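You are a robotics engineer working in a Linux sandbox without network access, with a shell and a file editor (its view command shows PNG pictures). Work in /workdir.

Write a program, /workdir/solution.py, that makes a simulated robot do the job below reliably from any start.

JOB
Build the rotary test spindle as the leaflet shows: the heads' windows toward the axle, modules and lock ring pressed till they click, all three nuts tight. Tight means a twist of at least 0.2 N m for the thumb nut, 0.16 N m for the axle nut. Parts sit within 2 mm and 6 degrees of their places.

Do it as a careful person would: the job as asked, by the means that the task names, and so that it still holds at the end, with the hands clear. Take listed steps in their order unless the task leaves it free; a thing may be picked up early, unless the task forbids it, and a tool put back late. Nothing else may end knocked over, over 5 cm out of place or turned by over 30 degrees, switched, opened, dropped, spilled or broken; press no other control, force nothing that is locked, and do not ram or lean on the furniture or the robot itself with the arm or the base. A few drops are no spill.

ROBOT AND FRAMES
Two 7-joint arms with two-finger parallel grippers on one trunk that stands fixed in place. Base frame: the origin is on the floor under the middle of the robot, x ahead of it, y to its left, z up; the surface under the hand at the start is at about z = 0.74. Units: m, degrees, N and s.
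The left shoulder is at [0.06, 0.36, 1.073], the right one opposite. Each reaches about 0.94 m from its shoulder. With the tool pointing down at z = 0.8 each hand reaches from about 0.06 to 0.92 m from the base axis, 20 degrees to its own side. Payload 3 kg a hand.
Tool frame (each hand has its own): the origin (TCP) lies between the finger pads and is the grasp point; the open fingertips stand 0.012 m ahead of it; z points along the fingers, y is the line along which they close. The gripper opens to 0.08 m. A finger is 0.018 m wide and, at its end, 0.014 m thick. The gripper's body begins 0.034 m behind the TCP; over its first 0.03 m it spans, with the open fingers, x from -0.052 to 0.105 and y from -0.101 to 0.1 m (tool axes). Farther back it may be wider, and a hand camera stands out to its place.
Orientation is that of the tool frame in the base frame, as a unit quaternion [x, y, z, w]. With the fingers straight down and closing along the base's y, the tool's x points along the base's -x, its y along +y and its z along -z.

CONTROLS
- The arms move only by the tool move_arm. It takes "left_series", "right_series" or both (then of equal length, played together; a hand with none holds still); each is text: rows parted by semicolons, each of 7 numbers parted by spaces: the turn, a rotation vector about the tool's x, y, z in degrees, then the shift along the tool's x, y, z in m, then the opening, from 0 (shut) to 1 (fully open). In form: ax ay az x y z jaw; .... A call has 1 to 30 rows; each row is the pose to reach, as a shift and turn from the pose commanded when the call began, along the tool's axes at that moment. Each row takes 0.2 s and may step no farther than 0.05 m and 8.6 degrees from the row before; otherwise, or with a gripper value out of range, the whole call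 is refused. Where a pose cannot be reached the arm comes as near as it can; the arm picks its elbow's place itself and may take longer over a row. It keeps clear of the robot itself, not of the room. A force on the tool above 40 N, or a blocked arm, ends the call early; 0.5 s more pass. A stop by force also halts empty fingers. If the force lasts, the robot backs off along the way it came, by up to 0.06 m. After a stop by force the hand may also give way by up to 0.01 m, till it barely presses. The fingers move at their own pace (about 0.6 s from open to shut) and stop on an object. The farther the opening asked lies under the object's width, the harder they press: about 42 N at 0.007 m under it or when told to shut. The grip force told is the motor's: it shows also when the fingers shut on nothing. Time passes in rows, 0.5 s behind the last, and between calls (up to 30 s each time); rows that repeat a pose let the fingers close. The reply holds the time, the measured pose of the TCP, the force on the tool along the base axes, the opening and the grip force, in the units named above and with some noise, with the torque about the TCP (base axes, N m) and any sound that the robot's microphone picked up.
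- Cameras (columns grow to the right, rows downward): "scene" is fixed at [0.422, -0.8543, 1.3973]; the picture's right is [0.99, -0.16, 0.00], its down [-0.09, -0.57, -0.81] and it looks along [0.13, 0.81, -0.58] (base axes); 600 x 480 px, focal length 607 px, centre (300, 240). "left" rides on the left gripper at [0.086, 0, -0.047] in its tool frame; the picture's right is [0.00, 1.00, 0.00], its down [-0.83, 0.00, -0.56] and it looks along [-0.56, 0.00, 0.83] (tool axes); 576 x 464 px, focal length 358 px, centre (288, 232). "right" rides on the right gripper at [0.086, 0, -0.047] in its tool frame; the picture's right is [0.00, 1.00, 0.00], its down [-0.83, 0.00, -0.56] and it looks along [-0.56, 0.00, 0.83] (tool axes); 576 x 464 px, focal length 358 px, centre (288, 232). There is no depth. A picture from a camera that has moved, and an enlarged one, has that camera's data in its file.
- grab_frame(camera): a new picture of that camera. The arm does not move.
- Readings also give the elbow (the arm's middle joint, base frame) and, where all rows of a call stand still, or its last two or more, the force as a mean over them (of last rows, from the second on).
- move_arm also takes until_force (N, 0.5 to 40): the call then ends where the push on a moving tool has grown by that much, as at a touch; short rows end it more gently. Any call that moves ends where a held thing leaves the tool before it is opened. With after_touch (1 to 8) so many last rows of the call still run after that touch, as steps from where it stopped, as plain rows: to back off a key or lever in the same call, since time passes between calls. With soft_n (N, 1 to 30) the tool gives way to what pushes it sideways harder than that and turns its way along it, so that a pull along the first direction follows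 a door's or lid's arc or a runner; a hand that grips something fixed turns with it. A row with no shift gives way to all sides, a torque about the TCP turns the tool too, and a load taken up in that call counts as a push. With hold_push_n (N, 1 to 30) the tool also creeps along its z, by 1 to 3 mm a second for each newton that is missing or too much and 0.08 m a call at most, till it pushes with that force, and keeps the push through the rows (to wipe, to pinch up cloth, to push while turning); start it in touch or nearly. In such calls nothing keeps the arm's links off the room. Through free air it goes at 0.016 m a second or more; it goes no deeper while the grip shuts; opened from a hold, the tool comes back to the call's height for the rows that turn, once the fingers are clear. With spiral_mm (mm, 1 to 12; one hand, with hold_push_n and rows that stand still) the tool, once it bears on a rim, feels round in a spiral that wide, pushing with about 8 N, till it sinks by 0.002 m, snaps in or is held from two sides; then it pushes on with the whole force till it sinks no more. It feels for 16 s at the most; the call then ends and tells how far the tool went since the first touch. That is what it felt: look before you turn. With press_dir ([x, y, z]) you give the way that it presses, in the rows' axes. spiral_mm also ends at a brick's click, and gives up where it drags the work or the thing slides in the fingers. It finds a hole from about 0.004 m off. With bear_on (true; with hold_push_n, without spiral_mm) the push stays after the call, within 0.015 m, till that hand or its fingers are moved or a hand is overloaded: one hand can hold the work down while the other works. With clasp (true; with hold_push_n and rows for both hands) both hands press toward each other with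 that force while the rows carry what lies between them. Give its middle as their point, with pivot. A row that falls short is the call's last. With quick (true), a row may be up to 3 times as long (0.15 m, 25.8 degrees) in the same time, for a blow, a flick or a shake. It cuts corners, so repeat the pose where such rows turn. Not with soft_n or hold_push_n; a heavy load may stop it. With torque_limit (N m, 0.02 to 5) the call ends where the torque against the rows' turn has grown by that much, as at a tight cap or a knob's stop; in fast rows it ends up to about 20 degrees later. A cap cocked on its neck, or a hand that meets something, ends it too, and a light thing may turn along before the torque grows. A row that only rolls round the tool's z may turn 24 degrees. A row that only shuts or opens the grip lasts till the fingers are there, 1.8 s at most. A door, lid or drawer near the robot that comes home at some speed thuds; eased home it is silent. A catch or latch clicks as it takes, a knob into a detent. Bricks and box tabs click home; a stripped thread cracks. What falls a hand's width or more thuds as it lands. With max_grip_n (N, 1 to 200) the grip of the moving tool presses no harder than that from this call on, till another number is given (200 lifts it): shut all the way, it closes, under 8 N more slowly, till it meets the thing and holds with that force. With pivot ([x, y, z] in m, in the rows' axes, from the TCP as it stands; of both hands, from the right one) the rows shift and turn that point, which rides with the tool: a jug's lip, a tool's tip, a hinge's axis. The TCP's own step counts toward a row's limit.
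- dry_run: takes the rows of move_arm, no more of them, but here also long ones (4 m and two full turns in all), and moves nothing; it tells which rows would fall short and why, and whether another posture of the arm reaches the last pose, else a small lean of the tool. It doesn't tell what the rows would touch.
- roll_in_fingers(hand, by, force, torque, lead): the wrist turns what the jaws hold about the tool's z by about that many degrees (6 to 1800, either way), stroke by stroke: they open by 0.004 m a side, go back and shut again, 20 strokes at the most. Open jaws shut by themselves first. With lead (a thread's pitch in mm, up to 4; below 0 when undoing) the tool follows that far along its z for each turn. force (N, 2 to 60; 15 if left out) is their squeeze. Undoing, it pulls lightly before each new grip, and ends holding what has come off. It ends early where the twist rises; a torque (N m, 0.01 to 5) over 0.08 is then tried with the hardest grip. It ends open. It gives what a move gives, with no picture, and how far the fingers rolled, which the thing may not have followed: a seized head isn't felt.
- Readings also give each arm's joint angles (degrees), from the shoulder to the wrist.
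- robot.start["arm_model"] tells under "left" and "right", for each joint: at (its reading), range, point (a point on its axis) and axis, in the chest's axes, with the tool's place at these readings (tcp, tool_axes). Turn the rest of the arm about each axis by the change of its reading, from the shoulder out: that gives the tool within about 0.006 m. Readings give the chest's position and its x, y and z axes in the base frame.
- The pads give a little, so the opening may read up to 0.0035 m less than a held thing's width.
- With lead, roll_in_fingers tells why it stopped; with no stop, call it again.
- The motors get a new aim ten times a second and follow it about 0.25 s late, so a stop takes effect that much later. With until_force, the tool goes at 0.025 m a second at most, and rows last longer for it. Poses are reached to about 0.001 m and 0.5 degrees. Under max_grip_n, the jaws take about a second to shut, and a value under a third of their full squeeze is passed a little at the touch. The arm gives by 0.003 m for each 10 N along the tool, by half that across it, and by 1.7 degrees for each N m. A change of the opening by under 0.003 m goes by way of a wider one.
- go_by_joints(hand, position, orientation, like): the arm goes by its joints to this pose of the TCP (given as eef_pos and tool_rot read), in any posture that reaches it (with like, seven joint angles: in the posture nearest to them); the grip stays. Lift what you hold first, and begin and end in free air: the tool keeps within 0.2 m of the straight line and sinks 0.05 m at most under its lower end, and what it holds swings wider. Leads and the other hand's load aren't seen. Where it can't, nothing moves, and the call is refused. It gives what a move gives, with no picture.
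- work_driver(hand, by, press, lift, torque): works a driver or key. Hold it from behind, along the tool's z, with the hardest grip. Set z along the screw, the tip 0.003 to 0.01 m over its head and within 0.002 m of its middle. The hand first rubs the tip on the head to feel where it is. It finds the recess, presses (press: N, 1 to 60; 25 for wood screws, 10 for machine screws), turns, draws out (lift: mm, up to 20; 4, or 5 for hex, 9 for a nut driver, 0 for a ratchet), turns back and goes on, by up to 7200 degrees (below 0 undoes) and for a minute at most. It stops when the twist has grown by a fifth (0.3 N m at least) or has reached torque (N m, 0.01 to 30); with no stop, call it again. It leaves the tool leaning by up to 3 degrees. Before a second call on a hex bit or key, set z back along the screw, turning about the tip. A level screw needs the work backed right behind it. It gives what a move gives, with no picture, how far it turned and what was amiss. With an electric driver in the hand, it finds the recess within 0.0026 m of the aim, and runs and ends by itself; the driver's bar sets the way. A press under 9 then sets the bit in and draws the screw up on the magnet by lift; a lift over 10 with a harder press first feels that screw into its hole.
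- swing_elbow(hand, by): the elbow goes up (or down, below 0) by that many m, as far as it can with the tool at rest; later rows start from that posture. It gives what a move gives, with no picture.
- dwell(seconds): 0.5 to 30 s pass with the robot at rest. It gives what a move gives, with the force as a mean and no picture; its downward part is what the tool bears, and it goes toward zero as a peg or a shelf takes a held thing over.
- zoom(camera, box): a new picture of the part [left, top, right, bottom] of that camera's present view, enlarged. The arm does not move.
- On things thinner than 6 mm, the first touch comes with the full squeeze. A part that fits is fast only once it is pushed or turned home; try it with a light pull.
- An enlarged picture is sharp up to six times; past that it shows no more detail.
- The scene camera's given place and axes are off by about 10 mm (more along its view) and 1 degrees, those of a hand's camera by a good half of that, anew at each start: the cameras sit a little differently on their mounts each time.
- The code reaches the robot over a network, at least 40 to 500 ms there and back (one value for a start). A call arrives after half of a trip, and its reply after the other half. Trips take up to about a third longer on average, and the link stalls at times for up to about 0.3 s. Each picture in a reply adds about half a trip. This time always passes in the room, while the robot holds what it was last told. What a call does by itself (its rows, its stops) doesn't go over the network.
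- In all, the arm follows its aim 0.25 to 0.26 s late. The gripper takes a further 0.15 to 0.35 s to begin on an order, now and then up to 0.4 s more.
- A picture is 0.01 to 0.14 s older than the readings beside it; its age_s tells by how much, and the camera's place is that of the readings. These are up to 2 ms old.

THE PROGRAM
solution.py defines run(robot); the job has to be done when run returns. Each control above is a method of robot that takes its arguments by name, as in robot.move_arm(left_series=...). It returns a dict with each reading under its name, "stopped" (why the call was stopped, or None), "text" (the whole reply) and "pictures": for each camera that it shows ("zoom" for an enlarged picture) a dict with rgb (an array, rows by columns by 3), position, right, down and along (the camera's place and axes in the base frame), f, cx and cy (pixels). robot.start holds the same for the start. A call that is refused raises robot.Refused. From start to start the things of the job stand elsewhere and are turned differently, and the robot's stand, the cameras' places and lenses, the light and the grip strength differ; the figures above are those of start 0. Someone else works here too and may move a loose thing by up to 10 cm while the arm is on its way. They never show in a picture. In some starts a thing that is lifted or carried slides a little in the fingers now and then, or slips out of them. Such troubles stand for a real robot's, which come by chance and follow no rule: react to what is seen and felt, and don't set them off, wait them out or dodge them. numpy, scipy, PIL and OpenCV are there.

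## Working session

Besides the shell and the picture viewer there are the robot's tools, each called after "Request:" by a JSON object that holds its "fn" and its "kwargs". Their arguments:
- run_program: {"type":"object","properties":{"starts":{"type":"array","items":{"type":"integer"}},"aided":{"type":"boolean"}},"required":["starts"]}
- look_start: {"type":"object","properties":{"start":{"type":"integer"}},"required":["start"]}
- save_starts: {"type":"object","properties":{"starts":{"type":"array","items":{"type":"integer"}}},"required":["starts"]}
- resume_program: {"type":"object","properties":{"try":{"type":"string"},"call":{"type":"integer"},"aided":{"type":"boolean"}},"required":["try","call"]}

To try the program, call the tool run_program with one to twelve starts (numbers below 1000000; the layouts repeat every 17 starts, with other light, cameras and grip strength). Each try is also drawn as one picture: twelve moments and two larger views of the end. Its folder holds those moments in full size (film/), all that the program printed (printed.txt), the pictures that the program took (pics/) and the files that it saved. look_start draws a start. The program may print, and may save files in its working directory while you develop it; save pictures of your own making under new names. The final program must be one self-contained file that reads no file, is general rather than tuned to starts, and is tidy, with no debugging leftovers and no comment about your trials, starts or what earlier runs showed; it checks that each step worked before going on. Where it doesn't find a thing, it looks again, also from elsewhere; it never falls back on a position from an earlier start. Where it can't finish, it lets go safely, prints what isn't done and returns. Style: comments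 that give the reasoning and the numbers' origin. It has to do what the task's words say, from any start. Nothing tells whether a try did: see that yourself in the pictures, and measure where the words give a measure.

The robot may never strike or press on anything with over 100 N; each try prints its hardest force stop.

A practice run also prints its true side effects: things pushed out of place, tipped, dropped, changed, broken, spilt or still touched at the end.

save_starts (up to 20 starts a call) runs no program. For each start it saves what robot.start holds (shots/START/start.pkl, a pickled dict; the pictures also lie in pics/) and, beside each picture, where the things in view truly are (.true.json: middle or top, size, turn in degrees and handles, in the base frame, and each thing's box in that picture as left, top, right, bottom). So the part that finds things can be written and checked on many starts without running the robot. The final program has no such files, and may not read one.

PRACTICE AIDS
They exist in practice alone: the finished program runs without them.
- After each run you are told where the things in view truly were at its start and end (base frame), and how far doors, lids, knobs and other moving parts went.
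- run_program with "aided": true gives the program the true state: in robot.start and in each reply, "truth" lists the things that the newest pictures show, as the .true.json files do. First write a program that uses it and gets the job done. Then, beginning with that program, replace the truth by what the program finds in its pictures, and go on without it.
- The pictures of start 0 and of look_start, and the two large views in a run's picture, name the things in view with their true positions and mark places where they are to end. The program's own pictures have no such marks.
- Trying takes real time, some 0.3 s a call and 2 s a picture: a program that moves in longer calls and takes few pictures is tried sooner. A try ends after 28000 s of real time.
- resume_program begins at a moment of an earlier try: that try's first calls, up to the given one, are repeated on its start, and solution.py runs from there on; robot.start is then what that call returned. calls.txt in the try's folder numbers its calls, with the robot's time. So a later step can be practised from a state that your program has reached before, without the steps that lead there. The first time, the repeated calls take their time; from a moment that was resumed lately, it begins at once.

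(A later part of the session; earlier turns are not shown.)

Request:
{"fn": "run_program", "kwargs": {"starts": [8,9,10,15,16,2]}}

```text
start 8: the program ran to its end; ended at 1117 s after 664 calls; force stops 0; side effects: none; picture: runs/020_start8/film.png
truly, at the start (base frame, m): head bracket middle [0.589, 0.146, 0.751], turned -47.0 degrees; read head middle [0.738, -0.017, 0.745], turned -34.0 degrees; ball bearing middle [0.449, 0.009, 0.744], turned 3.0 degrees; head bracket middle [0.479, 0.222, 0.751], turned 103.0 degrees; read head middle [0.841, 0.185, 0.745], turned 153.0 degrees; ball bearing middle [0.841, -0.354, 0.744], turned -17.0 degrees; bubble level middle [0.504, -0.049, 0.746], turned -23.0 degrees; bearing spacer middle [0.762, -0.312, 0.746], turned -98.0 degrees; spindle hub middle [0.733, -0.113, 0.757], turned -25.0 degrees; code disc middle [0.608, -0.299, 0.75], turned 68.0 degrees; thumb nut middle [0.715, 0.41, 0.747], turned 107.0 degrees; thumb nut middle [0.7, 0.063, 0.747], turned -43.0 degrees; interface module middle [0.484, 0.142, 0.76], turned 83.0 degrees; lock ring middle [0.473, -0.162, 0.745], turned -87.0 degrees; axle nut middle [0.57, -0.45, 0.753], turned 172.0 degrees; kitting tray middle [0.625, -0.355, 0.744], turned -90.0 degrees
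truly, at the end (base frame, m): head bracket middle [0.609, -0.009, 0.763], turned 90.0 degrees; read head middle [0.609, -0.024, 0.773], turned 90.0 degrees; ball bearing middle [0.609, -0.069, 0.782], turned -15.0 degrees; head bracket middle [0.609, -0.13, 0.763], turned -89.0 degrees; read head middle [0.608, -0.114, 0.773], turned -89.0 degrees; ball bearing middle [0.609, -0.069, 0.802], turned -35.0 degrees; bubble level middle [0.561, -0.136, 0.762], turned -24.0 degrees; bearing spacer middle [0.609, -0.069, 0.792], turned -63.0 degrees; spindle hub middle [0.609, -0.069, 0.793], turned 12.0 degrees; code disc middle [0.609, -0.069, 0.786], turned 86.0 degrees; thumb nut middle [0.609, 0.01, 0.775], turned -158.0 degrees; interface module middle [0.659, -0.003, 0.772], turned -90.0 degrees; thumb nut middle [0.609, -0.15, 0.775], turned 66.0 degrees; interface module middle [0.659, -0.135, 0.772], turned 90.0 degrees; lock ring middle [0.609, -0.069, 0.798], turned -86.0 degrees; axle nut middle [0.609, -0.07, 0.816], turned -5.0 degrees
Trying again, as stopped in row 8 (left hand): the held thing left the tool; the commanded pose is now the measured one.
Trying again, as the read head is not where it was.
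Trying again, as the interface module has been turned.
Trying again, as stopped in row 20 (right hand): the held thing left the tool; the commanded pose is now the measured one.
The spindle is built.

start 9: the program ran to its end; ended at 1357 s after 828 calls; force stops 0; side effects: none; picture: runs/020_start9/film.png
truly, at the start (base frame, m): head bracket middle [0.764, 0.441, 0.747], turned -20.0 degrees; read head middle [0.775, 0.36, 0.745], turned 173.0 degrees; ball bearing middle [0.465, -0.344, 0.744], turned 155.0 degrees; head bracket middle [0.623, 0.308, 0.751], turned 117.0 degrees; read head middle [0.455, 0.065, 0.745], turned 125.0 degrees; ball bearing middle [0.426, -0.164, 0.744], turned 135.0 degrees; bubble level middle [0.68, -0.115, 0.746], turned 55.0 degrees; bearing spacer middle [0.696, -0.205, 0.75], turned -169.0 degrees; spindle hub middle [0.439, -0.074, 0.757], turned -123.0 degrees; code disc middle [0.622, -0.309, 0.75], turned 22.0 degrees; thumb nut middle [0.759, 0.061, 0.747], turned -119.0 degrees; interface module middle [0.549, 0.307, 0.76], turned -101.0 degrees; thumb nut middle [0.45, 0.262, 0.747], turned 122.0 degrees; interface module middle [0.772, 0.145, 0.756], turned 154.0 degrees; lock ring middle [0.357, -0.081, 0.745], turned 15.0 degrees; axle nut middle [0.72, -0.03, 0.749], turned -100.0 degrees
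truly, at the end (base frame, m): head bracket middle [0.608, -0.03, 0.763], turned -90.0 degrees; ball bearing middle [0.607, 0.031, 0.802], turned -176.0 degrees; head bracket middle [0.608, 0.091, 0.763], turned 90.0 degrees; read head middle [0.607, 0.076, 0.773], turned 90.0 degrees; bubble level middle [0.559, -0.035, 0.762], turned 8.0 degrees; spindle hub middle [0.607, 0.03, 0.793], turned -125.0 degrees; code disc middle [0.608, 0.031, 0.786], turned 75.0 degrees; thumb nut middle [0.608, -0.049, 0.775], turned -69.0 degrees; interface module middle [0.658, -0.035, 0.772], turned -90.0 degrees; thumb nut middle [0.607, 0.111, 0.775], turned -112.0 degrees; interface module middle [0.657, 0.097, 0.772], turned 90.0 degrees; lock ring middle [0.607, 0.03, 0.798], turned 41.0 degrees; axle nut middle [0.607, 0.031, 0.816], turned 7.0 degrees; kitting tray middle [0.625, 0.315, 0.744], turned -90.0 degrees; kitting tray middle [0.644, -0.264, 0.744], turned -89.0 degrees
Looking again, as the right arm fell short of its goal.
Looking again, as the left arm fell short of its goal.
Trying again, as the thumb nut could not be got between the fingers.
Trying again, as the interface module has been turned.
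Trying again, as the ball bearing could not be got between the fingers.
Trying again, as the spindle hub could not be got between the fingers.
Trying again, as the code disc could not be got between the fingers.
Trying again, as the code disc is not where it was.
Trying again, as the code disc is not where it was.
Trying again, as the right arm fell short of its goal.
The spindle is built.

start 10: the program ran to its end; ended at 1076 s after 594 calls; force stops 0; side effects: none; picture: runs/020_start10/film.png
truly, at the start (base frame, m): head bracket middle [0.619, 0.362, 0.751], turned -113.0 degrees; read head middle [0.522, 0.251, 0.749], turned 100.0 degrees; ball bearing middle [0.551, 0.032, 0.744], turned 48.0 degrees; head bracket middle [0.806, 0.361, 0.747], turned 133.0 degrees; read head middle [0.758, 0.168, 0.745], turned -156.0 degrees; ball bearing middle [0.494, 0.058, 0.744], turned 25.0 degrees; bubble level middle [0.545, 0.099, 0.746], turned -153.0 degrees; bearing spacer middle [0.562, -0.298, 0.746], turned -31.0 degrees; spindle hub middle [0.914, -0.207, 0.757], turned 107.0 degrees; code disc middle [0.705, -0.31, 0.75], turned -90.0 degrees; thumb nut middle [0.547, 0.386, 0.751], turned -104.0 degrees; interface module middle [0.608, 0.527, 0.756], turned 54.0 degrees; thumb nut middle [0.865, 0.437, 0.747], turned -163.0 degrees; interface module middle [0.667, 0.48, 0.756], turned -114.0 degrees; lock ring middle [0.497, -0.256, 0.745], turned 155.0 degrees; axle nut middle [0.781, 0.054, 0.749], turned -23.0 degrees
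truly, at the end (base frame, m): head bracket middle [0.658, -0.029, 0.763], turned -90.0 degrees; read head middle [0.657, 0.076, 0.773], turned 90.0 degrees; ball bearing middle [0.658, 0.031, 0.802], turned 19.0 degrees; head bracket middle [0.657, 0.092, 0.763], turned 90.0 degrees; bubble level middle [0.61, -0.035, 0.762], turned 145.0 degrees; spindle hub middle [0.658, 0.031, 0.793], turned 155.0 degrees; code disc middle [0.658, 0.031, 0.786], turned -60.0 degrees; thumb nut middle [0.657, 0.111, 0.775], turned -20.0 degrees; interface module middle [0.707, 0.098, 0.772], turned -90.0 degrees; thumb nut middle [0.658, -0.049, 0.775], turned -102.0 degrees; interface module middle [0.708, -0.034, 0.772], turned -90.0 degrees; lock ring middle [0.658, 0.031, 0.798], turned -179.0 degrees; axle nut middle [0.658, 0.031, 0.816], turned 56.0 degrees; kitting tray middle [0.61, 0.297, 0.744], turned -85.0 degrees; kitting tray middle [0.675, -0.255, 0.744], turned -90.0 degrees
Trying again, as the axle nut could not be got between the fingers.
The spindle is built.

start 15: the program ran to its end; ended at 1051 s after 585 calls; force stops 0; side effects: none; picture: runs/020_start15/film.png
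truly, at the start (base frame, m): head bracket middle [0.365, 0.142, 0.747], turned -96.0 degrees; read head middle [0.704, 0.046, 0.749], turned -135.0 degrees; ball bearing middle [0.623, -0.339, 0.748], turned 17.0 degrees; head bracket middle [0.835, 0.187, 0.747], turned 57.0 degrees; read head middle [0.508, 0.299, 0.745], turned -2.0 degrees; ball bearing middle [0.753, -0.18, 0.744], turned 8.0 degrees; bubble level middle [0.777, 0.258, 0.746], turned 154.0 degrees; bearing spacer middle [0.431, -0.123, 0.746], turned 124.0 degrees; spindle hub middle [0.763, -0.469, 0.757], turned -171.0 degrees; code disc middle [0.655, -0.46, 0.75], turned -90.0 degrees; thumb nut middle [0.683, 0.189, 0.751], turned 3.0 degrees; interface module middle [0.568, 0.319, 0.756], turned 78.0 degrees; thumb nut middle [0.63, 0.264, 0.751], turned -70.0 degrees; interface module middle [0.651, 0.364, 0.756], turned 110.0 degrees; lock ring middle [0.369, -0.378, 0.745], turned 6.0 degrees; axle nut middle [0.386, -0.308, 0.749], turned -37.0 degrees
truly, at the end (base frame, m): head bracket middle [0.609, -0.059, 0.763], turned 90.0 degrees; read head middle [0.609, -0.164, 0.773], turned -91.0 degrees; ball bearing middle [0.608, -0.12, 0.782], turned 37.0 degrees; head bracket middle [0.608, -0.18, 0.763], turned -91.0 degrees; ball bearing middle [0.608, -0.12, 0.802], turned 60.0 degrees; bubble level middle [0.56, -0.186, 0.762], turned 64.0 degrees; spindle hub middle [0.609, -0.119, 0.793], turned -133.0 degrees; code disc middle [0.608, -0.12, 0.786], turned -60.0 degrees; thumb nut middle [0.608, -0.2, 0.775], turned 87.0 degrees; interface module middle [0.658, -0.054, 0.772], turned 90.0 degrees; thumb nut middle [0.608, -0.04, 0.775], turned 12.0 degrees; interface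 module middle [0.658, -0.186, 0.772], turned 90.0 degrees; lock ring middle [0.609, -0.119, 0.798], turned 36.0 degrees; axle nut middle [0.608, -0.12, 0.816], turned 113.0 degrees; kitting tray middle [0.625, -0.405, 0.744], turned -90.0 degrees
Trying again, as the interface module has been turned.
The spindle is built.

start 16: the program ran to its end; ended at 1504 s after 855 calls; force stops 0; side effects: none; picture: runs/020_start16/film.png
truly, at the start (base frame, m): head bracket middle [0.473, 0.046, 0.747], turned 110.0 degrees; read head middle [0.715, -0.153, 0.745], turned -37.0 degrees; ball bearing middle [0.459, -0.475, 0.744], turned 105.0 degrees; head bracket middle [0.402, 0.095, 0.747], turned 104.0 degrees; read head middle [0.696, 0.321, 0.749], turned 25.0 degrees; ball bearing middle [0.663, -0.546, 0.744], turned -33.0 degrees; bubble level middle [0.65, 0.273, 0.75], turned 50.0 degrees; bearing spacer middle [0.716, -0.268, 0.75], turned 45.0 degrees; code disc middle [0.645, -0.379, 0.75], turned -19.0 degrees; thumb nut middle [0.813, 0.375, 0.747], turned -170.0 degrees; interface module middle [0.565, 0.299, 0.76], turned 13.0 degrees; thumb nut middle [0.666, 0.187, 0.751], turned -65.0 degrees; interface module middle [0.588, 0.222, 0.76], turned -61.0 degrees; lock ring middle [0.444, -0.2, 0.745], turned -96.0 degrees; axle nut middle [0.781, -0.359, 0.749], turned -127.0 degrees; kitting tray middle [0.645, 0.211, 0.744], turned -92.0 degrees
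truly, at the end (base frame, m): head bracket middle [0.609, -0.131, 0.763], turned -90.0 degrees; head bracket middle [0.607, -0.01, 0.763], turned 91.0 degrees; read head middle [0.607, -0.025, 0.773], turned 91.0 degrees; ball bearing middle [0.608, -0.071, 0.802], turned 5.0 degrees; bubble level middle [0.56, -0.137, 0.762], turned -21.0 degrees; spindle hub middle [0.608, -0.071, 0.793], turned 6.0 degrees; code disc middle [0.609, -0.071, 0.786], turned 11.0 degrees; thumb nut middle [0.609, -0.15, 0.775], turned -107.0 degrees; interface module middle [0.657, -0.004, 0.772], turned -89.0 degrees; thumb nut middle [0.606, 0.01, 0.775], turned 54.0 degrees; interface module middle [0.659, -0.136, 0.772], turned -89.0 degrees; lock ring middle [0.608, -0.071, 0.798], turned 32.0 degrees; axle nut middle [0.608, -0.07, 0.816], turned 33.0 degrees; kitting tray middle [0.625, -0.355, 0.744], turned -90.0 degrees; kitting tray middle [0.645, 0.211, 0.744], turned -92.0 degrees
Looking again, as the right arm fell short of its goal.
Trying again, as the head bracket is not where it was.
Trying again, as the thumb nut could not be got between the fingers.
Trying again, as no read head can be got at.
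Trying again, as the bubble level did not find its guide.
Trying again, as the interface module has been turned.
Trying again, as the lock ring could not be got between the fingers.
Trying again, as the lock ring is not where it was.
Trying again, as the lock ring is not where it was.
The spindle is built.

start 2: the program ran to its end; ended at 1022 s after 631 calls; force stops 0; side effects: none; picture: runs/020_start2/film.png
truly, at the start (base frame, m): head bracket middle [0.461, 0.267, 0.747], turned 114.0 degrees; read head middle [0.895, 0.379, 0.745], turned 70.0 degrees; ball bearing middle [0.802, -0.141, 0.744], turned 119.0 degrees; head bracket middle [0.723, 0.426, 0.747], turned 27.0 degrees; read head middle [0.51, 0.394, 0.745], turned 115.0 degrees; bubble level middle [0.68, 0.367, 0.75], turned -144.0 degrees; bearing spacer middle [0.78, 0.059, 0.746], turned -115.0 degrees; spindle hub middle [0.551, -0.182, 0.757], turned 155.0 degrees; code disc middle [0.736, -0.376, 0.75], turned -91.0 degrees; thumb nut middle [0.702, 0.278, 0.751], turned -121.0 degrees; interface module middle [0.628, 0.312, 0.76], turned 137.0 degrees; thumb nut middle [0.613, 0.15, 0.751], turned -90.0 degrees; interface module middle [0.728, 0.11, 0.756], turned 48.0 degrees; lock ring middle [0.718, -0.247, 0.749], turned -64.0 degrees; axle nut middle [0.791, -0.025, 0.749], turned -174.0 degrees; spindle base middle [0.66, -0.02, 0.778], turned -90.0 degrees
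truly, at the end (base frame, m): head bracket middle [0.657, 0.041, 0.763], turned 91.0 degrees; read head middle [0.658, -0.064, 0.773], turned -89.0 degrees; ball bearing middle [0.658, -0.02, 0.802], turned -179.0 degrees; head bracket middle [0.658, -0.08, 0.763], turned -89.0 degrees; read head middle [0.657, 0.026, 0.773], turned 91.0 degrees; ball bearing middle [0.658, -0.02, 0.782], turned -19.0 degrees; bubble level middle [0.611, -0.087, 0.762], turned 144.0 degrees; bearing spacer middle [0.658, -0.02, 0.792], turned -152.0 degrees; spindle hub middle [0.658, -0.019, 0.793], turned 164.0 degrees; code disc middle [0.658, -0.02, 0.786], turned -57.0 degrees; thumb nut middle [0.659, -0.1, 0.775], turned -42.0 degrees; interface module middle [0.707, 0.047, 0.772], turned 91.0 degrees; thumb nut middle [0.657, 0.06, 0.775], turned 17.0 degrees; interface module middle [0.709, -0.085, 0.772], turned 91.0 degrees; lock ring middle [0.658, -0.019, 0.798], turned -48.0 degrees; axle nut middle [0.658, -0.02, 0.816], turned 5.0 degrees
Trying again, as stopped in row 12 (left hand): the held thing left the tool; the commanded pose is now the measured one.
Trying again, as the interface module is not where it was.
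The spindle is built.
```

```bash
cd /workdir; cp solution.py dev/sol_020.py; cp -r src src_v020; python3 dev/sum.py 020
```

```text
== 020_start10
41 brac L6.8 r-0.1 P-0.1 B-0.3,0.8
62 brac L7.2 r-0.1 P-0.1 B-0.1,1.0
82 nut L5.7 ST5.0 ...... 270T12 89F30 89F30 13T22 B-0.1,0.9
154 nut STAGE
167 nut L5.9 ST5.3 ....... 15T12 89F30 40T30 B0.0,1.0
239 head L0.3 P0.2 B0.3,1.0
258 head L0.1 P-0.0 B0.5,0.9
277 leve L0.5 P-0.5 B-0.4,0.9
296 modu L7.5 r5.6 P5.1 <snap> P-0.2 B-0.8,0.7
317 modu L7.6 r5.7 P5.3 <snap> P-0.3 B-0.7,0.8
338 bear L25.6 r25.4 r25.1 r25.0 r14.6 L7.7 r0.3 P0.3 B-0.5,0.9
363 spac STAGE
377 spac L17.4 r6.9 L-0.1 P-0.2 B-0.4,0.9
398 bear L5.3 r-0.2 P-0.2 B-0.5,0.9
419 hub STAGE
433 hub L0.0 P-0.1 B-1.5,0.8
452 disc H0.7 C0.4,1.3 L0.4 P0.4 B-0.4,0.8
471 ring L1.1 <snap> P-0.2 B-0.3,0.9
490 nut !axle nut could not be got between the fingers ?(781,54,749 t0 0.91)
527 nut L8.4 r6.3 ST5.6 ...... 254T10 5T24 B-0.1,0.9 !real time 2192 cpu 53 sim 1075
== 020_start15
41 brac STAGE
55 brac STAGE
69 brac L0.1 P0.1 B0.1,1.0
88 brac STAGE
102 brac L20.1 r-0.2 P-0.2 B0.1,1.0
124 nut L6.0 ST5.2 ....... 15T12 11T30 B0.1,1.0
192 nut L5.7 ST4.9 ....... 13T12 20T30 B0.1,1.0
259 head L0.4 P0.4 B0.2,0.9
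278 head L2.2 r1.4 r0.4 P0.3 B-0.2,0.9
300 leve L1.6 r0.5 P0.4 B-0.1,1.0
321 modu !interface module has been turned ?(651,364,756 t0 0.94)
356 modu C0.4,1.1 L7.7 r5.7 P4.3 <snap> P-0.2 B-0.2,0.9
377 modu L7.3 r5.7 P4.9 <snap> P-0.2 B-0.5,1.0
398 bear L1.2 r0.0 P0.0 B-0.1,0.9
419 spac L17.3 r7.9 L-0.3 P-0.3 B0.0,0.9
440 bear L-0.4 P-0.5 B-0.3,1.0
459 hub L28.7 r17.4 L-0.1 P-0.2 B-0.3,0.9
480 disc L0.0 P-0.1 B-0.5,0.9
499 ring L16.1 <snap> r0.1 B-0.1,0.9
518 nut L8.3 r6.2 ST5.5 ...... 252T10 2T24 B-0.1,1.0 !real time 2076 cpu 57 sim 1051
== 020_start16
69 brac !head bracket is not where it was ?(488,136,747 t0 0.91)
105 brac L4.4 r-0.1 P-0.1 B-0.4,0.8
125 brac L20.5 r7.1 r0.1 P0.1 B0.3,1.0
148 nut !thumb nut could not be got between the fingers ?(666,187,751 t0 0.91)
185 nut L5.7 ST5.1 ....... 9T12 9T30 B0.2,1.0
252 nut L8.1 r6.1 L6.1 ST5.4 ....... 11T12 8T30 B-0.0,1.0
321 head L2.3 r2.4 r2.3 r0.1 P-0.0 B0.1,1.0
343 head !no read head can be got at ?(715,-153,745 t0 0.97)
370 head L-0.1 P-0.2 B0.3,0.9
390 leve L1.3 r1.1 r1.1 r1.0 r1.1 r1.0 r1.0 r1.0 !bubble level did not find its guide STAGE
441 leve L1.8 r-0.5 P-0.5 B0.0,0.9
461 modu !interface module has been turned ?(588,222,760 t0 0.99)
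497 modu L5.3 P4.9 <snap> P-0.5 B-0.1,0.9
517 modu L7.9 r5.7 P5.2 <snap> P-0.0 B-0.7,0.8
538 bear L7.4 r-0.4 P-0.4 B-0.3,1.0
559 spac L19.1 r6.8 L-0.1 P-0.1 B-0.3,1.0
580 bear L4.8 r-0.2 P-0.2 B-0.1,1.0
600 hub L28.2 r9.5 L5.3 r-0.2 P-0.2 B-0.1,0.8
622 disc L4.6 r0.2 L0.2 P0.2 B0.3,0.8
643 ring !lock ring could not be got between the fingers ?(443,-200,746 t179 0.87)
679 ring STAGE
692 ring !lock ring is not where it was ?(443,-234,746 t179 0.91)
725 ring STAGE
738 ring !lock ring is not where it was ?(447,-263,746 t0 0.92)
771 ring <snap> L0.1 B-0.1,0.9
789 nut L6.7 ST5.8 ...... 269T10 10T24 B0.1,1.0 !real time 2858 cpu 194 sim 1504
== 020_start2
41 brac L-0.0 P-0.0 B-0.2,0.8
61 brac L4.1 r0.1 P0.0 B0.3,1.0
81 nut L5.8 ST5.2 ....... 24T12 89F30 90F30 8T22 B0.1,1.0
158 nut L6.1 ST5.0 ....... 10T12 89F30 89F30 89F22 90F30 10T22 B-0.0,1.0
245 head <@254> ! 12 (left hand): the held thing left the tool; the ?(539,322,745 t0 0.82)
286 head L-0.3 P-0.4 B-0.1,0.9
305 head STAGE
318 head L-0.1 P-0.1 B-1.2,0.9
337 leve L0.1 P0.0 B0.1,0.9
356 modu L6.3 P5.1 <snap> P-0.2 B-0.4,0.8
376 modu !interface module is not where it was ?(728,110,756 t0 0.86)
409 modu L5.7 P5.2 <snap> P-0.1 B-0.3,0.9
429 bear L24.8 r24.4 r14.6 L-0.7 P-0.7 B-0.3,1.0
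452 spac C0.1,0.7 L16.9 r1.5 L-0.3 P-0.4 B-0.5,1.0
474 bear L5.2 r-0.2 P-0.2 B-0.1,1.0
495 hub L0.0 P-0.1 B-0.1,0.8
514 disc C-0.4,1.1 L0.4 P0.4 B0.2,0.8
533 ring <snap> L-0.1 B0.1,0.9
551 nut STAGE
564 nut PL-0.0,-0.1,0.8 L8.2 r6.6 ST5.8 ...... 269T10 9T24 B-0.1,1.0 !real time 1924 cpu 85 sim 1022
== 020_start8
41 brac L-0.0 P-0.0 B0.5,1.0
60 brac L19.9 r2.0 L1.5 r-0.4 P-0.4 B0.6,1.0
83 nut <@93> ! 8 (left hand): the held thing left the tool; the ?(713,411,747 t0 0.79)
125 nut C-1.6,1.0 L5.7 ST5.2 ....... 11T12 9T30 B-0.1,1.0
192 nut L8.4 r5.8 ST5.0 ....... 20T12 11T30 B-0.1,1.0
261 head L-0.1 P-0.1 B3.0,0.7
280 head !read head is not where it was B0.2,0.9
293 head
293 head STAGE
307 head L2.6 r2.6 r2.6 r2.5 r2.6 r2.6 r2.9 r0.6 P0.6 B0.4,0.8
334 leve L1.9 r-0.1 P-0.1 B0.0,0.9
354 modu !interface module has been turned ?(484,142,760 t0 0.88)
390 modu L7.5 r5.3 P5.0 <snap> P-0.4 B-0.5,0.9
411 modu L7.1 r5.2 P4.8 <snap> P-0.6 B-0.2,0.9
433 bear L25.2 r11.5 L2.7 r-0.2 P-0.2 B0.1,1.0
455 spac L17.4 r-0.4 P-0.4 B0.0,0.9
475 bear <thud> <@484> ! 20 (right hand): the held thing left the tool; the ?(706,-187,744 t0 1.00)
516 bear L5.0 r0.1 P0.1 B0.0,1.0
536 hub L28.5 r11.6 L9.7 r4.9 r0.5 L0.4 P0.1 B-0.2,0.8
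560 disc C0.4,1.1 L-0.2 P-0.3 B0.4,0.9
579 ring L1.3 <snap> P0.0 B0.3,0.9
598 nut C-0.4,1.0 L6.2 ST5.6 ...... 250T10 7T24 B0.2,0.9 !real time 2208 cpu 97 sim 1117
== 020_start9
76 brac L17.9 r0.7 L0.2 P0.2 B-0.6,0.8
98 brac L15.8 r2.3 L-0.2 P-0.3 B0.2,1.0
119 nut !thumb nut could not be got between the fingers ?(450,262,747 t0 0.90)
155 nut L6.0 ST5.3 ....... 7T12 4T30 B0.0,1.0
222 nut L8.0 r5.9 ST5.1 ....... 27T12 19T30 B-0.2,1.0
290 head L1.6 r-0.0 P-0.0 B0.1,0.9
310 head L1.8 r2.0 r2.0 r2.0 r-0.3 P-0.3 B0.1,0.9
333 leve H0.3 STAGE
348 leve L-0.0 P-0.0 B0.1,0.9
367 modu !interface module has been turned ?(549,307,760 t0 0.85)
403 modu L5.8 P5.3 <snap> P-0.3 B-0.7,0.8
423 modu L7.1 r5.1 P5.0 <snap> P-0.3 B-1.2,0.8
444 bear !ball bearing could not be got between the fingers ?(464,-344,744 t0 0.86)
481 bear L7.9 r0.0 P0.0 B-0.8,1.0
501 spac L17.8 r8.9 L0.0 P0.0 B-0.6,1.0
522 bear L4.5 r-0.1 P-0.1 B-0.1,1.0
542 hub !spindle hub could not be got between the fingers ?(439,-74,757 t0 0.94)
578 hub L28.4 r21.9 L20.0 r4.2 L0.2 P0.1 B-0.9,0.8
601 disc !code disc could not be got between the fingers ?(622,-309,752 t179 0.78)
637 disc !code disc is not where it was ?(622,-309,752 t179 0.81)
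672 disc !code disc is not where it was !right arm fell short of its goal ?(622,-309,750 t0 0.80)
721 disc L0.1 P0.1 B0.3,0.8
740 ring L14.8 r1.3 <snap> L0.2 B0.3,0.9
761 nut L6.6 ST6.2 ...... 270T10 13T24 B-0.0,1.0 !real time 2378 cpu 135 sim 1357
```

```bash
cd /workdir && ls && wc -l src/*.py dev/wrap.py && cat src/a_geom.py src/b_fit.py
```

```text
dev
mont.py
pics
runs
shots
solution.py
src
src_v017
src_v020
start0
v
   84 src/a_geom.py
  436 src/b_fit.py
  139 src/c_parts.py
  284 src/d_arm.py
  281 src/e_see.py
  157 src/f_plan.py
  125 src/g_work.py
  286 src/h_hand.py
  109 src/i_job.py
   63 dev/wrap.py
 1964 total
import copy
import functools
import itertools

import cv2
import numpy as np
from scipy.spatial.transform import Rotation

MM = 1e-3
UP = np.array([0.0, 0.0, 1.0])
SIDES = (1, -1)


# ------------------------------------------------------------------------- frames

def frame(place=(0, 0, 0), turn=(0, 0, 0)):
    """A 4 x 4 pose from a place and a rotation vector in degrees."""
    pose = np.eye(4)
    pose[:3, :3] = cv2.Rodrigues(np.radians(np.asarray(turn, float)))[0]
    pose[:3, 3] = place
    return pose


def flat(place, yaw=0.0):
    return frame(place, (0, 0, yaw))


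def inverse(pose):
    back = np.eye(4)
    back[:3, :3] = pose[:3, :3].T
    back[:3, 3] = -pose[:3, :3].T @ pose[:3, 3]
    return back


def apply(pose, points):
    return np.asarray(points, float) @ pose[:3, :3].T + pose[:3, 3]


def shifted(pose, by):
    return frame(by) @ pose


def at_height(pose, z):
    return shifted(pose, UP * (z - pose[2, 3]))


def turned(pose, turn, about=None):
    """The pose turned by a rotation vector in the base frame, about a point or its own origin."""
    about = pose[:3, 3] if about is None else about
    return frame(about, turn) @ shifted(pose, -about)


def apart(pose, other):
    return length(pose[:3, 3] - other[:3, 3])


def turn_of(pose):
    return Rotation.from_matrix(pose[:3, :3]).as_rotvec(degrees=True)


def yaw_of(pose):
    """The heading, taken from the y axis so that it serves for parts and for the tool."""
    return np.degrees(np.arctan2(-pose[0, 1], pose[1, 1]))


def tilt_of(pose):
    return np.degrees(np.arccos(np.clip(pose[2, 2], -1, 1)))


def wrap(angle, period=360.0):
    return (angle + period / 2) % period - period / 2


def length(vectors):
    return np.linalg.norm(vectors, axis=-1)


def unit(vectors):
    return vectors / np.maximum(length(vectors), 1e-12)[..., None]


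def pointing_down(place, yaw=0.0, lean=0.0):
    """A tool pose. Yaw 0 has the camera on the robot's side; a lean swings the fingers away from it."""
    return flat(place, yaw) @ frame(turn=(0, 180 - lean, 0))


# ------------------------------------------------------------------------- pictures

# The hand camera in the tool frame as the data sheet gives it; the true mount is measured in each run.
CAMERA = frame((0.086, 0, -0.047), (0, -34.24, 0)) @ flat((0, 0, 0), 90)


def told_camera(picture):
    pose = frame(picture["position"])
    axes = np.column_stack([picture["right"], picture["down"], picture["along"]])
    pose[:3, :3] = Rotation.from_matrix(axes).as_matrix()
    return pose


class View:
    """A hand camera's picture, with the pose of the tool that carried the camera."""

    def __init__(self, picture, tool, mount):
        self.rgb = np.asarray(picture["rgb"], np.float32)
        self.smooth = cv2.GaussianBlur(self.rgb, (0, 0), 0.7)
        self.f = float(picture["f"])
        # The given centre counts from the picture's corner, array indices from a pixel's middle.
        self.centre = np.array([picture["cx"], picture["cy"]]) - 0.5
        self.size = np.array(self.rgb.shape[1::-1])
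        self.tool, self.camera = tool, tool @ mount
        self.hiding = []
        self.explained = np.zeros(self.rgb.shape[:2], np.uint8)

    def mounted(self, mount):
        self.camera = self.tool @ mount
        return self

    def behind(self, solids):
        """The same view, knowing that these solids are in the way too."""
        view = copy.copy(self)
        view.hiding = self.hiding + solids
        return view

    def hidden(self, points, grown=0.0):
        """Which of these points lie behind something that is known to be in the way."""
        hidden = np.zeros(len(points), bool)
        for prism, pose in self.hiding:
            back = inverse(pose)
            hidden |= prism.hides(apply(back, points), apply(back, self.camera[:3, 3]), grown)
        return hidden

    def unhidden(self, points):
        return points[~self.hidden(points)]

    def explain(self, solids):
        """Marks the pixels that show these known solids, so that a search passes them over."""
        for prism, pose in solids:
            seen = apply(inverse(self.camera) @ pose, prism.corners)
            if seen[:, 2].min() > 0.02:
                hull = cv2.convexHull(np.rint(self.pixels(seen)).astype(np.int32))
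                cv2.fillConvexPoly(self.explained, hull, 1)
                cv2.polylines(self.explained, [hull], True, 1, 5)

    def pixels(self, seen):
        """Pixels of points in the camera's own frame."""
        return seen[..., :2] / np.maximum(seen[..., 2:], 1e-3) * self.f + self.centre

    def project(self, points):
        return self.pixels(apply(inverse(self.camera), points))

    def on_plane(self, pixels, z):
        """Where the rays through these pixels meet the level plane at z."""
        slopes = (np.asarray(pixels, float) - self.centre) / self.f
        rays = slopes @ self.camera[:3, :2].T + self.camera[:3, 2]
        return self.camera[:3, 3] + rays * (z - self.camera[2, 3]) / np.minimum(rays[..., 2:], -1e-3)

    def shows(self, pixels, border=2.0):
        return np.all((pixels > border) & (pixels < self.size - 1 - border), axis=-1)

    def colours(self, pixels):
        """Colours at a grid (rows by columns by 2) of pixel places."""
        return cv2.remap(self.smooth, pixels.astype(np.float32), None, cv2.INTER_LINEAR,
                         borderMode=cv2.BORDER_REPLICATE)


# ------------------------------------------------------------------------- shapes

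def circle(diameter, x=0.0, y=0.0, corners=60):
    """Outlines are in mm and run counter-clockwise."""
    angles = np.arange(corners) * 2 * np.pi / corners
    return np.column_stack([x + diameter / 2 * np.cos(angles), y + diameter / 2 * np.sin(angles)])


def rectangle(long, wide, x=0.0, y=0.0):
    return np.array([[1, 1], [-1, 1], [-1, -1], [1, -1]]) * [long / 2, wide / 2] + [x, y]


def side_normals(outline):
    sides = unit(np.roll(outline, -1, axis=0) - outline)
    return np.column_stack([sides[:, 1], -sides[:, 0]])


def widened(outline, by):
    after = side_normals(outline)
    before = np.roll(after, 1, axis=0)
    return outline + by * (before + after) / (1 + np.sum(before * after, axis=1))[:, None]


def along_outline(outline):
    """Sample points and outward normals: a circle's own corners, or 14 on each straight side."""
    normals = side_normals(outline)
    if len(outline) > 8:
        return outline, unit(normals + np.roll(normals, 1, axis=0))
    shares = np.linspace(0.1, 0.9, 14)[None, :, None]
    points = outline[:, None] + shares * (np.roll(outline, -1, axis=0) - outline)[:, None]
    return points.reshape(-1, 2), np.repeat(normals, shares.size, axis=0)


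def with_z(points, z):
    return np.column_stack([points, np.broadcast_to(z, len(points))]).astype(float)


class Prism:
    """A convex outline drawn out from one height to another (mm), perhaps with a hole through it."""

    def __init__(self, outline, low, high, hole=None):
        self.outline = outline[::max(1, len(outline) // 20)] * MM
        self.low, self.high = low * MM, high * MM
        self.sides = self.half_planes(self.outline)
        self.hole = None if hole is None else self.half_planes(hole * MM)
        self.corners = np.concatenate([with_z(self.outline, z) for z in (self.low, self.high)])
        self.middle = self.corners.mean(axis=0)
        self.radius = length(self.corners - self.middle).max()

    @staticmethod
    def half_planes(outline):
        normals = side_normals(outline)
        return normals, np.sum(normals * outline, axis=1)

    def hides(self, points, eye, grown):
        """Which sight lines from points to the eye (all in the prism's frame) pass through it."""
        normals, offsets = self.sides
        normals = np.vstack([with_z(normals, 0), UP, -UP])
        offsets = np.r_[offsets, self.high, -self.low] + grown
        rays = eye - points
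        rate = rays @ normals.T
        rate[np.abs(rate) < 1e-12] = 1e-12
        crossing = (offsets - points @ normals.T) / rate
        enter = np.maximum(np.where(rate < 0, crossing, 0).max(axis=1), 0)
        leave = np.minimum(np.where(rate > 0, crossing, 1).min(axis=1), 1)
        hidden = enter < leave
        if self.hole is not None:
            normals, offsets = self.hole
            ends = [(points + share[:, None] * rays)[:, :2] @ normals.T < offsets - grown
                    for share in (enter, leave)]
            hidden &= ~np.all(ends, axis=(0, 2))
        return hidden

    def distance(self, points):
        """How far points are outside the farthest face; negative inside."""
        normals, offsets = self.sides
        beside = (points[:, :2] @ normals.T - offsets).max(axis=1)
        return np.maximum(beside, np.maximum(points[:, 2] - self.high, self.low - points[:, 2]))


def clearance(points, solids, enough=0.02):
    """The least distance from the points to the solids (pairs of prism and pose), up to `enough`."""
    low, high = points.min(axis=0), points.max(axis=0)
    for prism, pose in solids:
        middle = apply(pose, prism.middle)
        if length(np.clip(middle, low, high) - middle) < prism.radius + enough:
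            enough = min(enough, prism.distance(apply(inverse(pose), points)).min())
    return enough


# How the colour changes on crossing an edge outward, as weights on red, green and blue.
ANY = (0, 0, 0)
DARK_INSIDE = (0.58, 0.58, 0.58)
LIGHT_INSIDE = (-0.58, -0.58, -0.58)

# An edge sample is a row of six vectors. Its second face is zero where the edge shows whenever
# the first face does; otherwise it is used only as an outline, with just one face toward the eye.
POINT, TANGENT, OUTWARD, FACE, SECOND_FACE, CHANGE = range(6)


def edge_samples(points, tangent, outward, face, second_face, change):
    columns = (points * MM, tangent, outward, face, second_face, change)
    return np.stack([np.broadcast_to(column, points.shape) for column in columns], axis=1).astype(float)


def marking(outline, z, change):
    """The border of a patch on a face that looks up."""
    points, normals = along_outline(outline)
    outward = with_z(normals, 0)
    return edge_samples(with_z(points, z), np.cross(UP, outward), outward, UP, 0, change)


def rim(outline, z, change, face=UP, hole=False):
    """Where a level face meets an upright wall, used where it stands against the background."""
    points, normals = along_outline(outline)
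    wall = with_z(-normals if hole else normals, 0)
    return edge_samples(with_z(points, z), np.cross(UP, wall), wall + face, face, wall, change)


def uprights(outline, low, high, change, count=6):
    """The upright lines of a wall, of which those at its left and right end show."""
    after = np.repeat(with_z(side_normals(outline), 0), count, axis=0)
    before = np.roll(after, count, axis=0)
    heights = np.tile(low + (high - low) * np.linspace(0.15, 0.85, count), len(outline))
    points = with_z(np.repeat(outline, count, axis=0), heights)
    return edge_samples(points, UP, before + after, before, after, change)


def silhouette(outline, low, high, change, hole=None, bevel=0.0):
    """All that may outline a prism. Of a bevelled rim the middle of the bevel is taken."""
    edges = [uprights(outline, low, high, change)]
    for z, face in ((high - bevel / 2, UP), (low + bevel / 2, -UP)):
        edges.append(rim(widened(outline, -bevel / 2), z, change, face))
        if hole is not None:
            edges.append(rim(widened(hole, bevel / 2), z, change, face, hole=True))
    return np.concatenate(edges)


def moved(edges, pose):
    edges = edges.copy()
    edges[:, :CHANGE] = edges[:, :CHANGE] @ pose[:3, :3].T
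    edges[:, POINT] += pose[:3, 3]
    return edges


class Shape:
    """What a thing shows (edges) and what it fills (prisms)."""

    def __init__(self, edges, prisms):
        self.edges = np.concatenate(edges)
        self.prisms = prisms
        points = self.edges[:, POINT]
        self.middle = (points.min(axis=0) + points.max(axis=0)) / 2
        self.radius = length(points - self.middle).max()

    def solids(self, pose):
        return [(prism, pose) for prism in self.prisms]

    def visible(self, view, pose, clipped=True):
        """The edge samples that face the camera, lie in the picture and are not hidden."""
        eye = view.camera[:3, 3]
        sight = apply(inverse(pose), eye) - self.edges[:, POINT]
        first, second = (np.sum(sight * self.edges[:, k], axis=1) > 0 for k in (FACE, SECOND_FACE))
        edges = self.edges[first != second]
        if clipped:
            edges = edges[view.shows(view.project(apply(pose, edges[:, POINT])), 4)]
        # Own prisms are shrunk, since the edges lie on them; others are grown to keep off their edges.
        # An outline with more of the same thing behind it doesn't show either.
        own_eye = apply(inverse(pose), eye)
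        for prism in self.prisms:
            beyond = edges[:, SECOND_FACE].any(axis=1)[:, None] * (edges[:, POINT] - own_eye)
            edges = edges[~prism.hides(edges[:, POINT] + beyond, own_eye, -0.6 * MM)]
        return edges[~view.hidden(apply(pose, edges[:, POINT]), 0.8 * MM)] if len(edges) else edges


# ------------------------------------------------------------------------- fitting shapes to pictures

GRAIN = 3.0     # grey levels a pixel; a weaker edge may be the camera's grain


class Match:
    """The picture's strongest fitting edge within `reach` pixels across each visible edge sample."""

    STEP = 0.5      # pixels between colour samples

    def __init__(self, view, shape, pose, reach):
        edges = shape.visible(view, pose)
        self.view, self.expected = view, len(edges)
        self.points, self.normals, self.found = np.zeros((0, 3)), np.zeros((0, 2)), np.zeros((0, 2))
        if not len(edges):
            return
        at, ahead, outside = (view.project(apply(pose, edges[:, POINT] + step))
                              for step in (0, 0.1 * MM * edges[:, TANGENT], 0.1 * MM * edges[:, OUTWARD]))
        tangents = unit(ahead - at)
        normals = tangents[:, ::-1] * [1, -1]
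        normals *= np.where(np.sum(normals * (outside - at), axis=1) < 0, -1, 1)[:, None]
        count = int(reach / self.STEP) + 2
        steps = np.arange(-count, count + 1) * self.STEP
        line = at[:, None] + steps[None, :, None] * normals[:, None]
        colours = sum(view.colours(line + aside * tangents[:, None]) for aside in (-1.2, 0, 1.2)) / 3
        slope = (colours[:, 2:] - colours[:, :-2]) / (2 * self.STEP)
        change = edges[:, None, CHANGE]
        strength = np.where(change.any(axis=2), np.sum(slope * change, axis=2), length(slope))
        left, middle, right = strength[:, :-2], strength[:, 1:-1], strength[:, 2:]
        steps = steps[2:-2]
        peaks = np.where((middle >= left) & (middle > right), middle, 0)
        best = np.arange(len(at)), np.argmax(peaks * np.exp(-(steps / reach) ** 2), axis=1)
        bend = np.minimum(left[best] - 2 * middle[best] + right[best], -1e-6)
        offset = steps[best[1]] + self.STEP * 0.5 * (left[best] - right[best]) / bend
        kept = peaks[best] > GRAIN
        self.points, self.normals = edges[kept, POINT], normals[kept]
        self.found = (at + offset[:, None] * normals)[kept]

    def misses(self, pose, camera=None):
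        """Pixels between the found edges and the shape at this pose."""
        camera = self.view.camera if camera is None else camera
        pixels = self.view.pixels(apply(inverse(camera) @ pose, self.points))
        return np.sum((pixels - self.found) * self.normals, axis=1)


def robust_step(misses, start, scale, spread):
    """The small changes (mm, degrees) near `start` that best cancel `misses`, ignoring stray edges.

    `spread` is how large each change is expected to be; it steadies what the picture leaves open.
    """
    now = misses(start)
    slopes = np.column_stack([(misses(start + 0.01 * step) - now) / 0.01 for step in np.eye(len(start))])
    at_zero = now - slopes @ start
    stiffness = np.diag(np.broadcast_to(scale / np.asarray(spread, float), len(start)) ** 2)
    change = start
    for width in (4 * scale, 2 * scale, scale, scale, scale):
        weighted = slopes.T / (1 + ((at_zero + slopes @ change) / width) ** 2) ** 2
        change = -np.linalg.solve(weighted @ slopes + stiffness, weighted @ at_zero)
    return change


def nudge(change):
    """The small motion for three shifts in mm and three turns in degrees."""
    return frame(np.asarray(change[:3]) * MM, change[3:])


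# Expected changes of a thing that lies flat: it shifts and turns on its support, nothing else.
FIXED = 1e-4
SLIDING = (20, 20, FIXED, FIXED, FIXED, 20)


def tally(views, shape, pose, within=0.6 * MM):
    """How many of the shape's edge samples the pictures show, and how many they should."""
    hits = expected = 0
    for view in views:
        tolerance = max(1.0, within * view.f / apart(pose, view.camera))
        match = Match(view, shape, pose, 2 * tolerance)
        hits += np.sum(np.abs(match.misses(pose)) < tolerance)
        expected += match.expected
    return hits, expected


def agreement(views, shape, pose, within=0.6 * MM):
    """The share of the edges that should show and do."""
    hits, expected = tally(views, shape, pose, within)
    return hits / max(expected, 25)


def evidence(views, shape, pose, within=0.6 * MM):
    """For choosing among poses: unlike the share, it favours the pose that explains more of the pictures."""
    hits, expected = tally(views, shape, pose, within)
    return hits - 1.5 * (expected - hits)


def fit(views, shape, pose, reaches=(4, 3, 2), spread=SLIDING, axes=None):
    """The pose near the given one at which the shape lies on the pictures' edges.

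    The changes are counted along and about `axes`, by default the base's, through the thing.
    """
    axes = frame(pose[:3, 3]) if axes is None else axes
    fixed = inverse(axes) @ pose
    change = np.zeros(6)
    for reach in reaches:
        matches = [Match(view, shape, pose, reach) for view in views]

        def misses(trial):
            there = axes @ nudge(trial) @ fixed
            return np.concatenate([match.misses(there) for match in matches])

        change = robust_step(misses, change, reach / 3, spread)
        pose = axes @ nudge(change) @ fixed
    return pose


class TopView:
    """A picture laid flat on the level plane through `middle`: rows run along x, columns along y."""

    def __init__(self, view, middle, radius, cell):
        self.view, self.cell, self.z = view, cell, middle[2]
        count = int(np.ceil(radius / cell))
        self.corner = np.asarray(middle[:2]) - count * cell
        self.points = self.place(np.moveaxis(np.indices((2 * count + 1,) * 2), 0, -1))
        pixels = view.project(self.points)
        self.seen = view.shows(pixels)
        self.seen &= cv2.remap(view.explained, pixels.astype(np.float32), None, cv2.INTER_NEAREST) == 0
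        # Where a cell spans several pixels they are averaged first.
        span = cell * view.f / length(middle - view.camera[:3, 3])
        picture = cv2.GaussianBlur(view.rgb, (0, 0), max(0.4 * span, 0.3))
        self.rgb = cv2.remap(picture, pixels.astype(np.float32), None, cv2.INTER_LINEAR,
                             borderMode=cv2.BORDER_REPLICATE)
        self.fields = {}

    def place(self, cells):
        level = self.corner + np.asarray(cells) * self.cell
        return np.concatenate([level, np.full(level.shape[:-1] + (1,), self.z)], axis=-1)

    def cells(self, points):
        """Where points off the plane appear on it."""
        return (self.view.on_plane(self.view.project(points), self.z)[:, :2] - self.corner) / self.cell

    def directions(self, change):
        """The way that this colour change runs, as complex numbers of size 1 at clear edges.

        For a change of either sign the angle is doubled, which makes opposite ways the same.
        """
        if change not in self.fields:
            shade = cv2.GaussianBlur(self.rgb @ np.float32(change if any(change) else DARK_INSIDE), (0, 0), 0.7)
            along_x, along_y = np.gradient(shade)
            field = (along_x + 1j * along_y) * self.seen
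            field /= np.sqrt(np.abs(field) ** 2 + 6.0 ** 2)
            self.fields[change] = field if any(change) else field ** 2
        return self.fields[change]


def sweep(view, shape, poses, radius, cell):
    """Slides each pose (all at about one place) up to `radius` over the plane; gives the best score and pose."""
    middle = apply(poses[0], shape.middle)
    top = TopView(view, middle, radius + 2 * shape.radius, cell)
    steps = int(radius / cell)
    best = (-1.0, poses[0])
    for pose in poses:
        edges = moved(shape.visible(view, pose, clipped=False), pose)
        edges = edges[::max(1, len(edges) // 70)]
        if not len(edges):
            continue
        at, ahead, outside = (top.cells(edges[:, POINT] + step) @ [1, 1j]
                              for step in (0, 0.1 * MM * edges[:, TANGENT], 0.1 * MM * edges[:, OUTWARD]))
        normals = 1j * np.exp(1j * np.angle(ahead - at))
        normals *= np.where((np.conj(normals) * (outside - at)).real < 0, -1, 1)
        firsts = np.rint(np.column_stack([at.real, at.imag])).astype(int) - steps
        firsts = np.clip(firsts, 0, len(top.rgb) - 2 * steps - 1)
        total = np.zeros((2 * steps + 1,) * 2, np.complex64)
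        for (row, column), normal, change in zip(firsts, normals, map(tuple, edges[:, CHANGE])):
            weight = np.complex64(np.conj(normal if any(change) else normal ** 2))
            total += weight * top.directions(change)[row:row + len(total), column:column + len(total)]
        peak = np.unravel_index(np.argmax(total.real), total.shape)
        score = total.real[peak] / max(len(edges), 25)
        if score > best[0]:
            best = (score, shifted(pose, np.r_[(np.array(peak) - steps) * cell, 0]))
    return best
```

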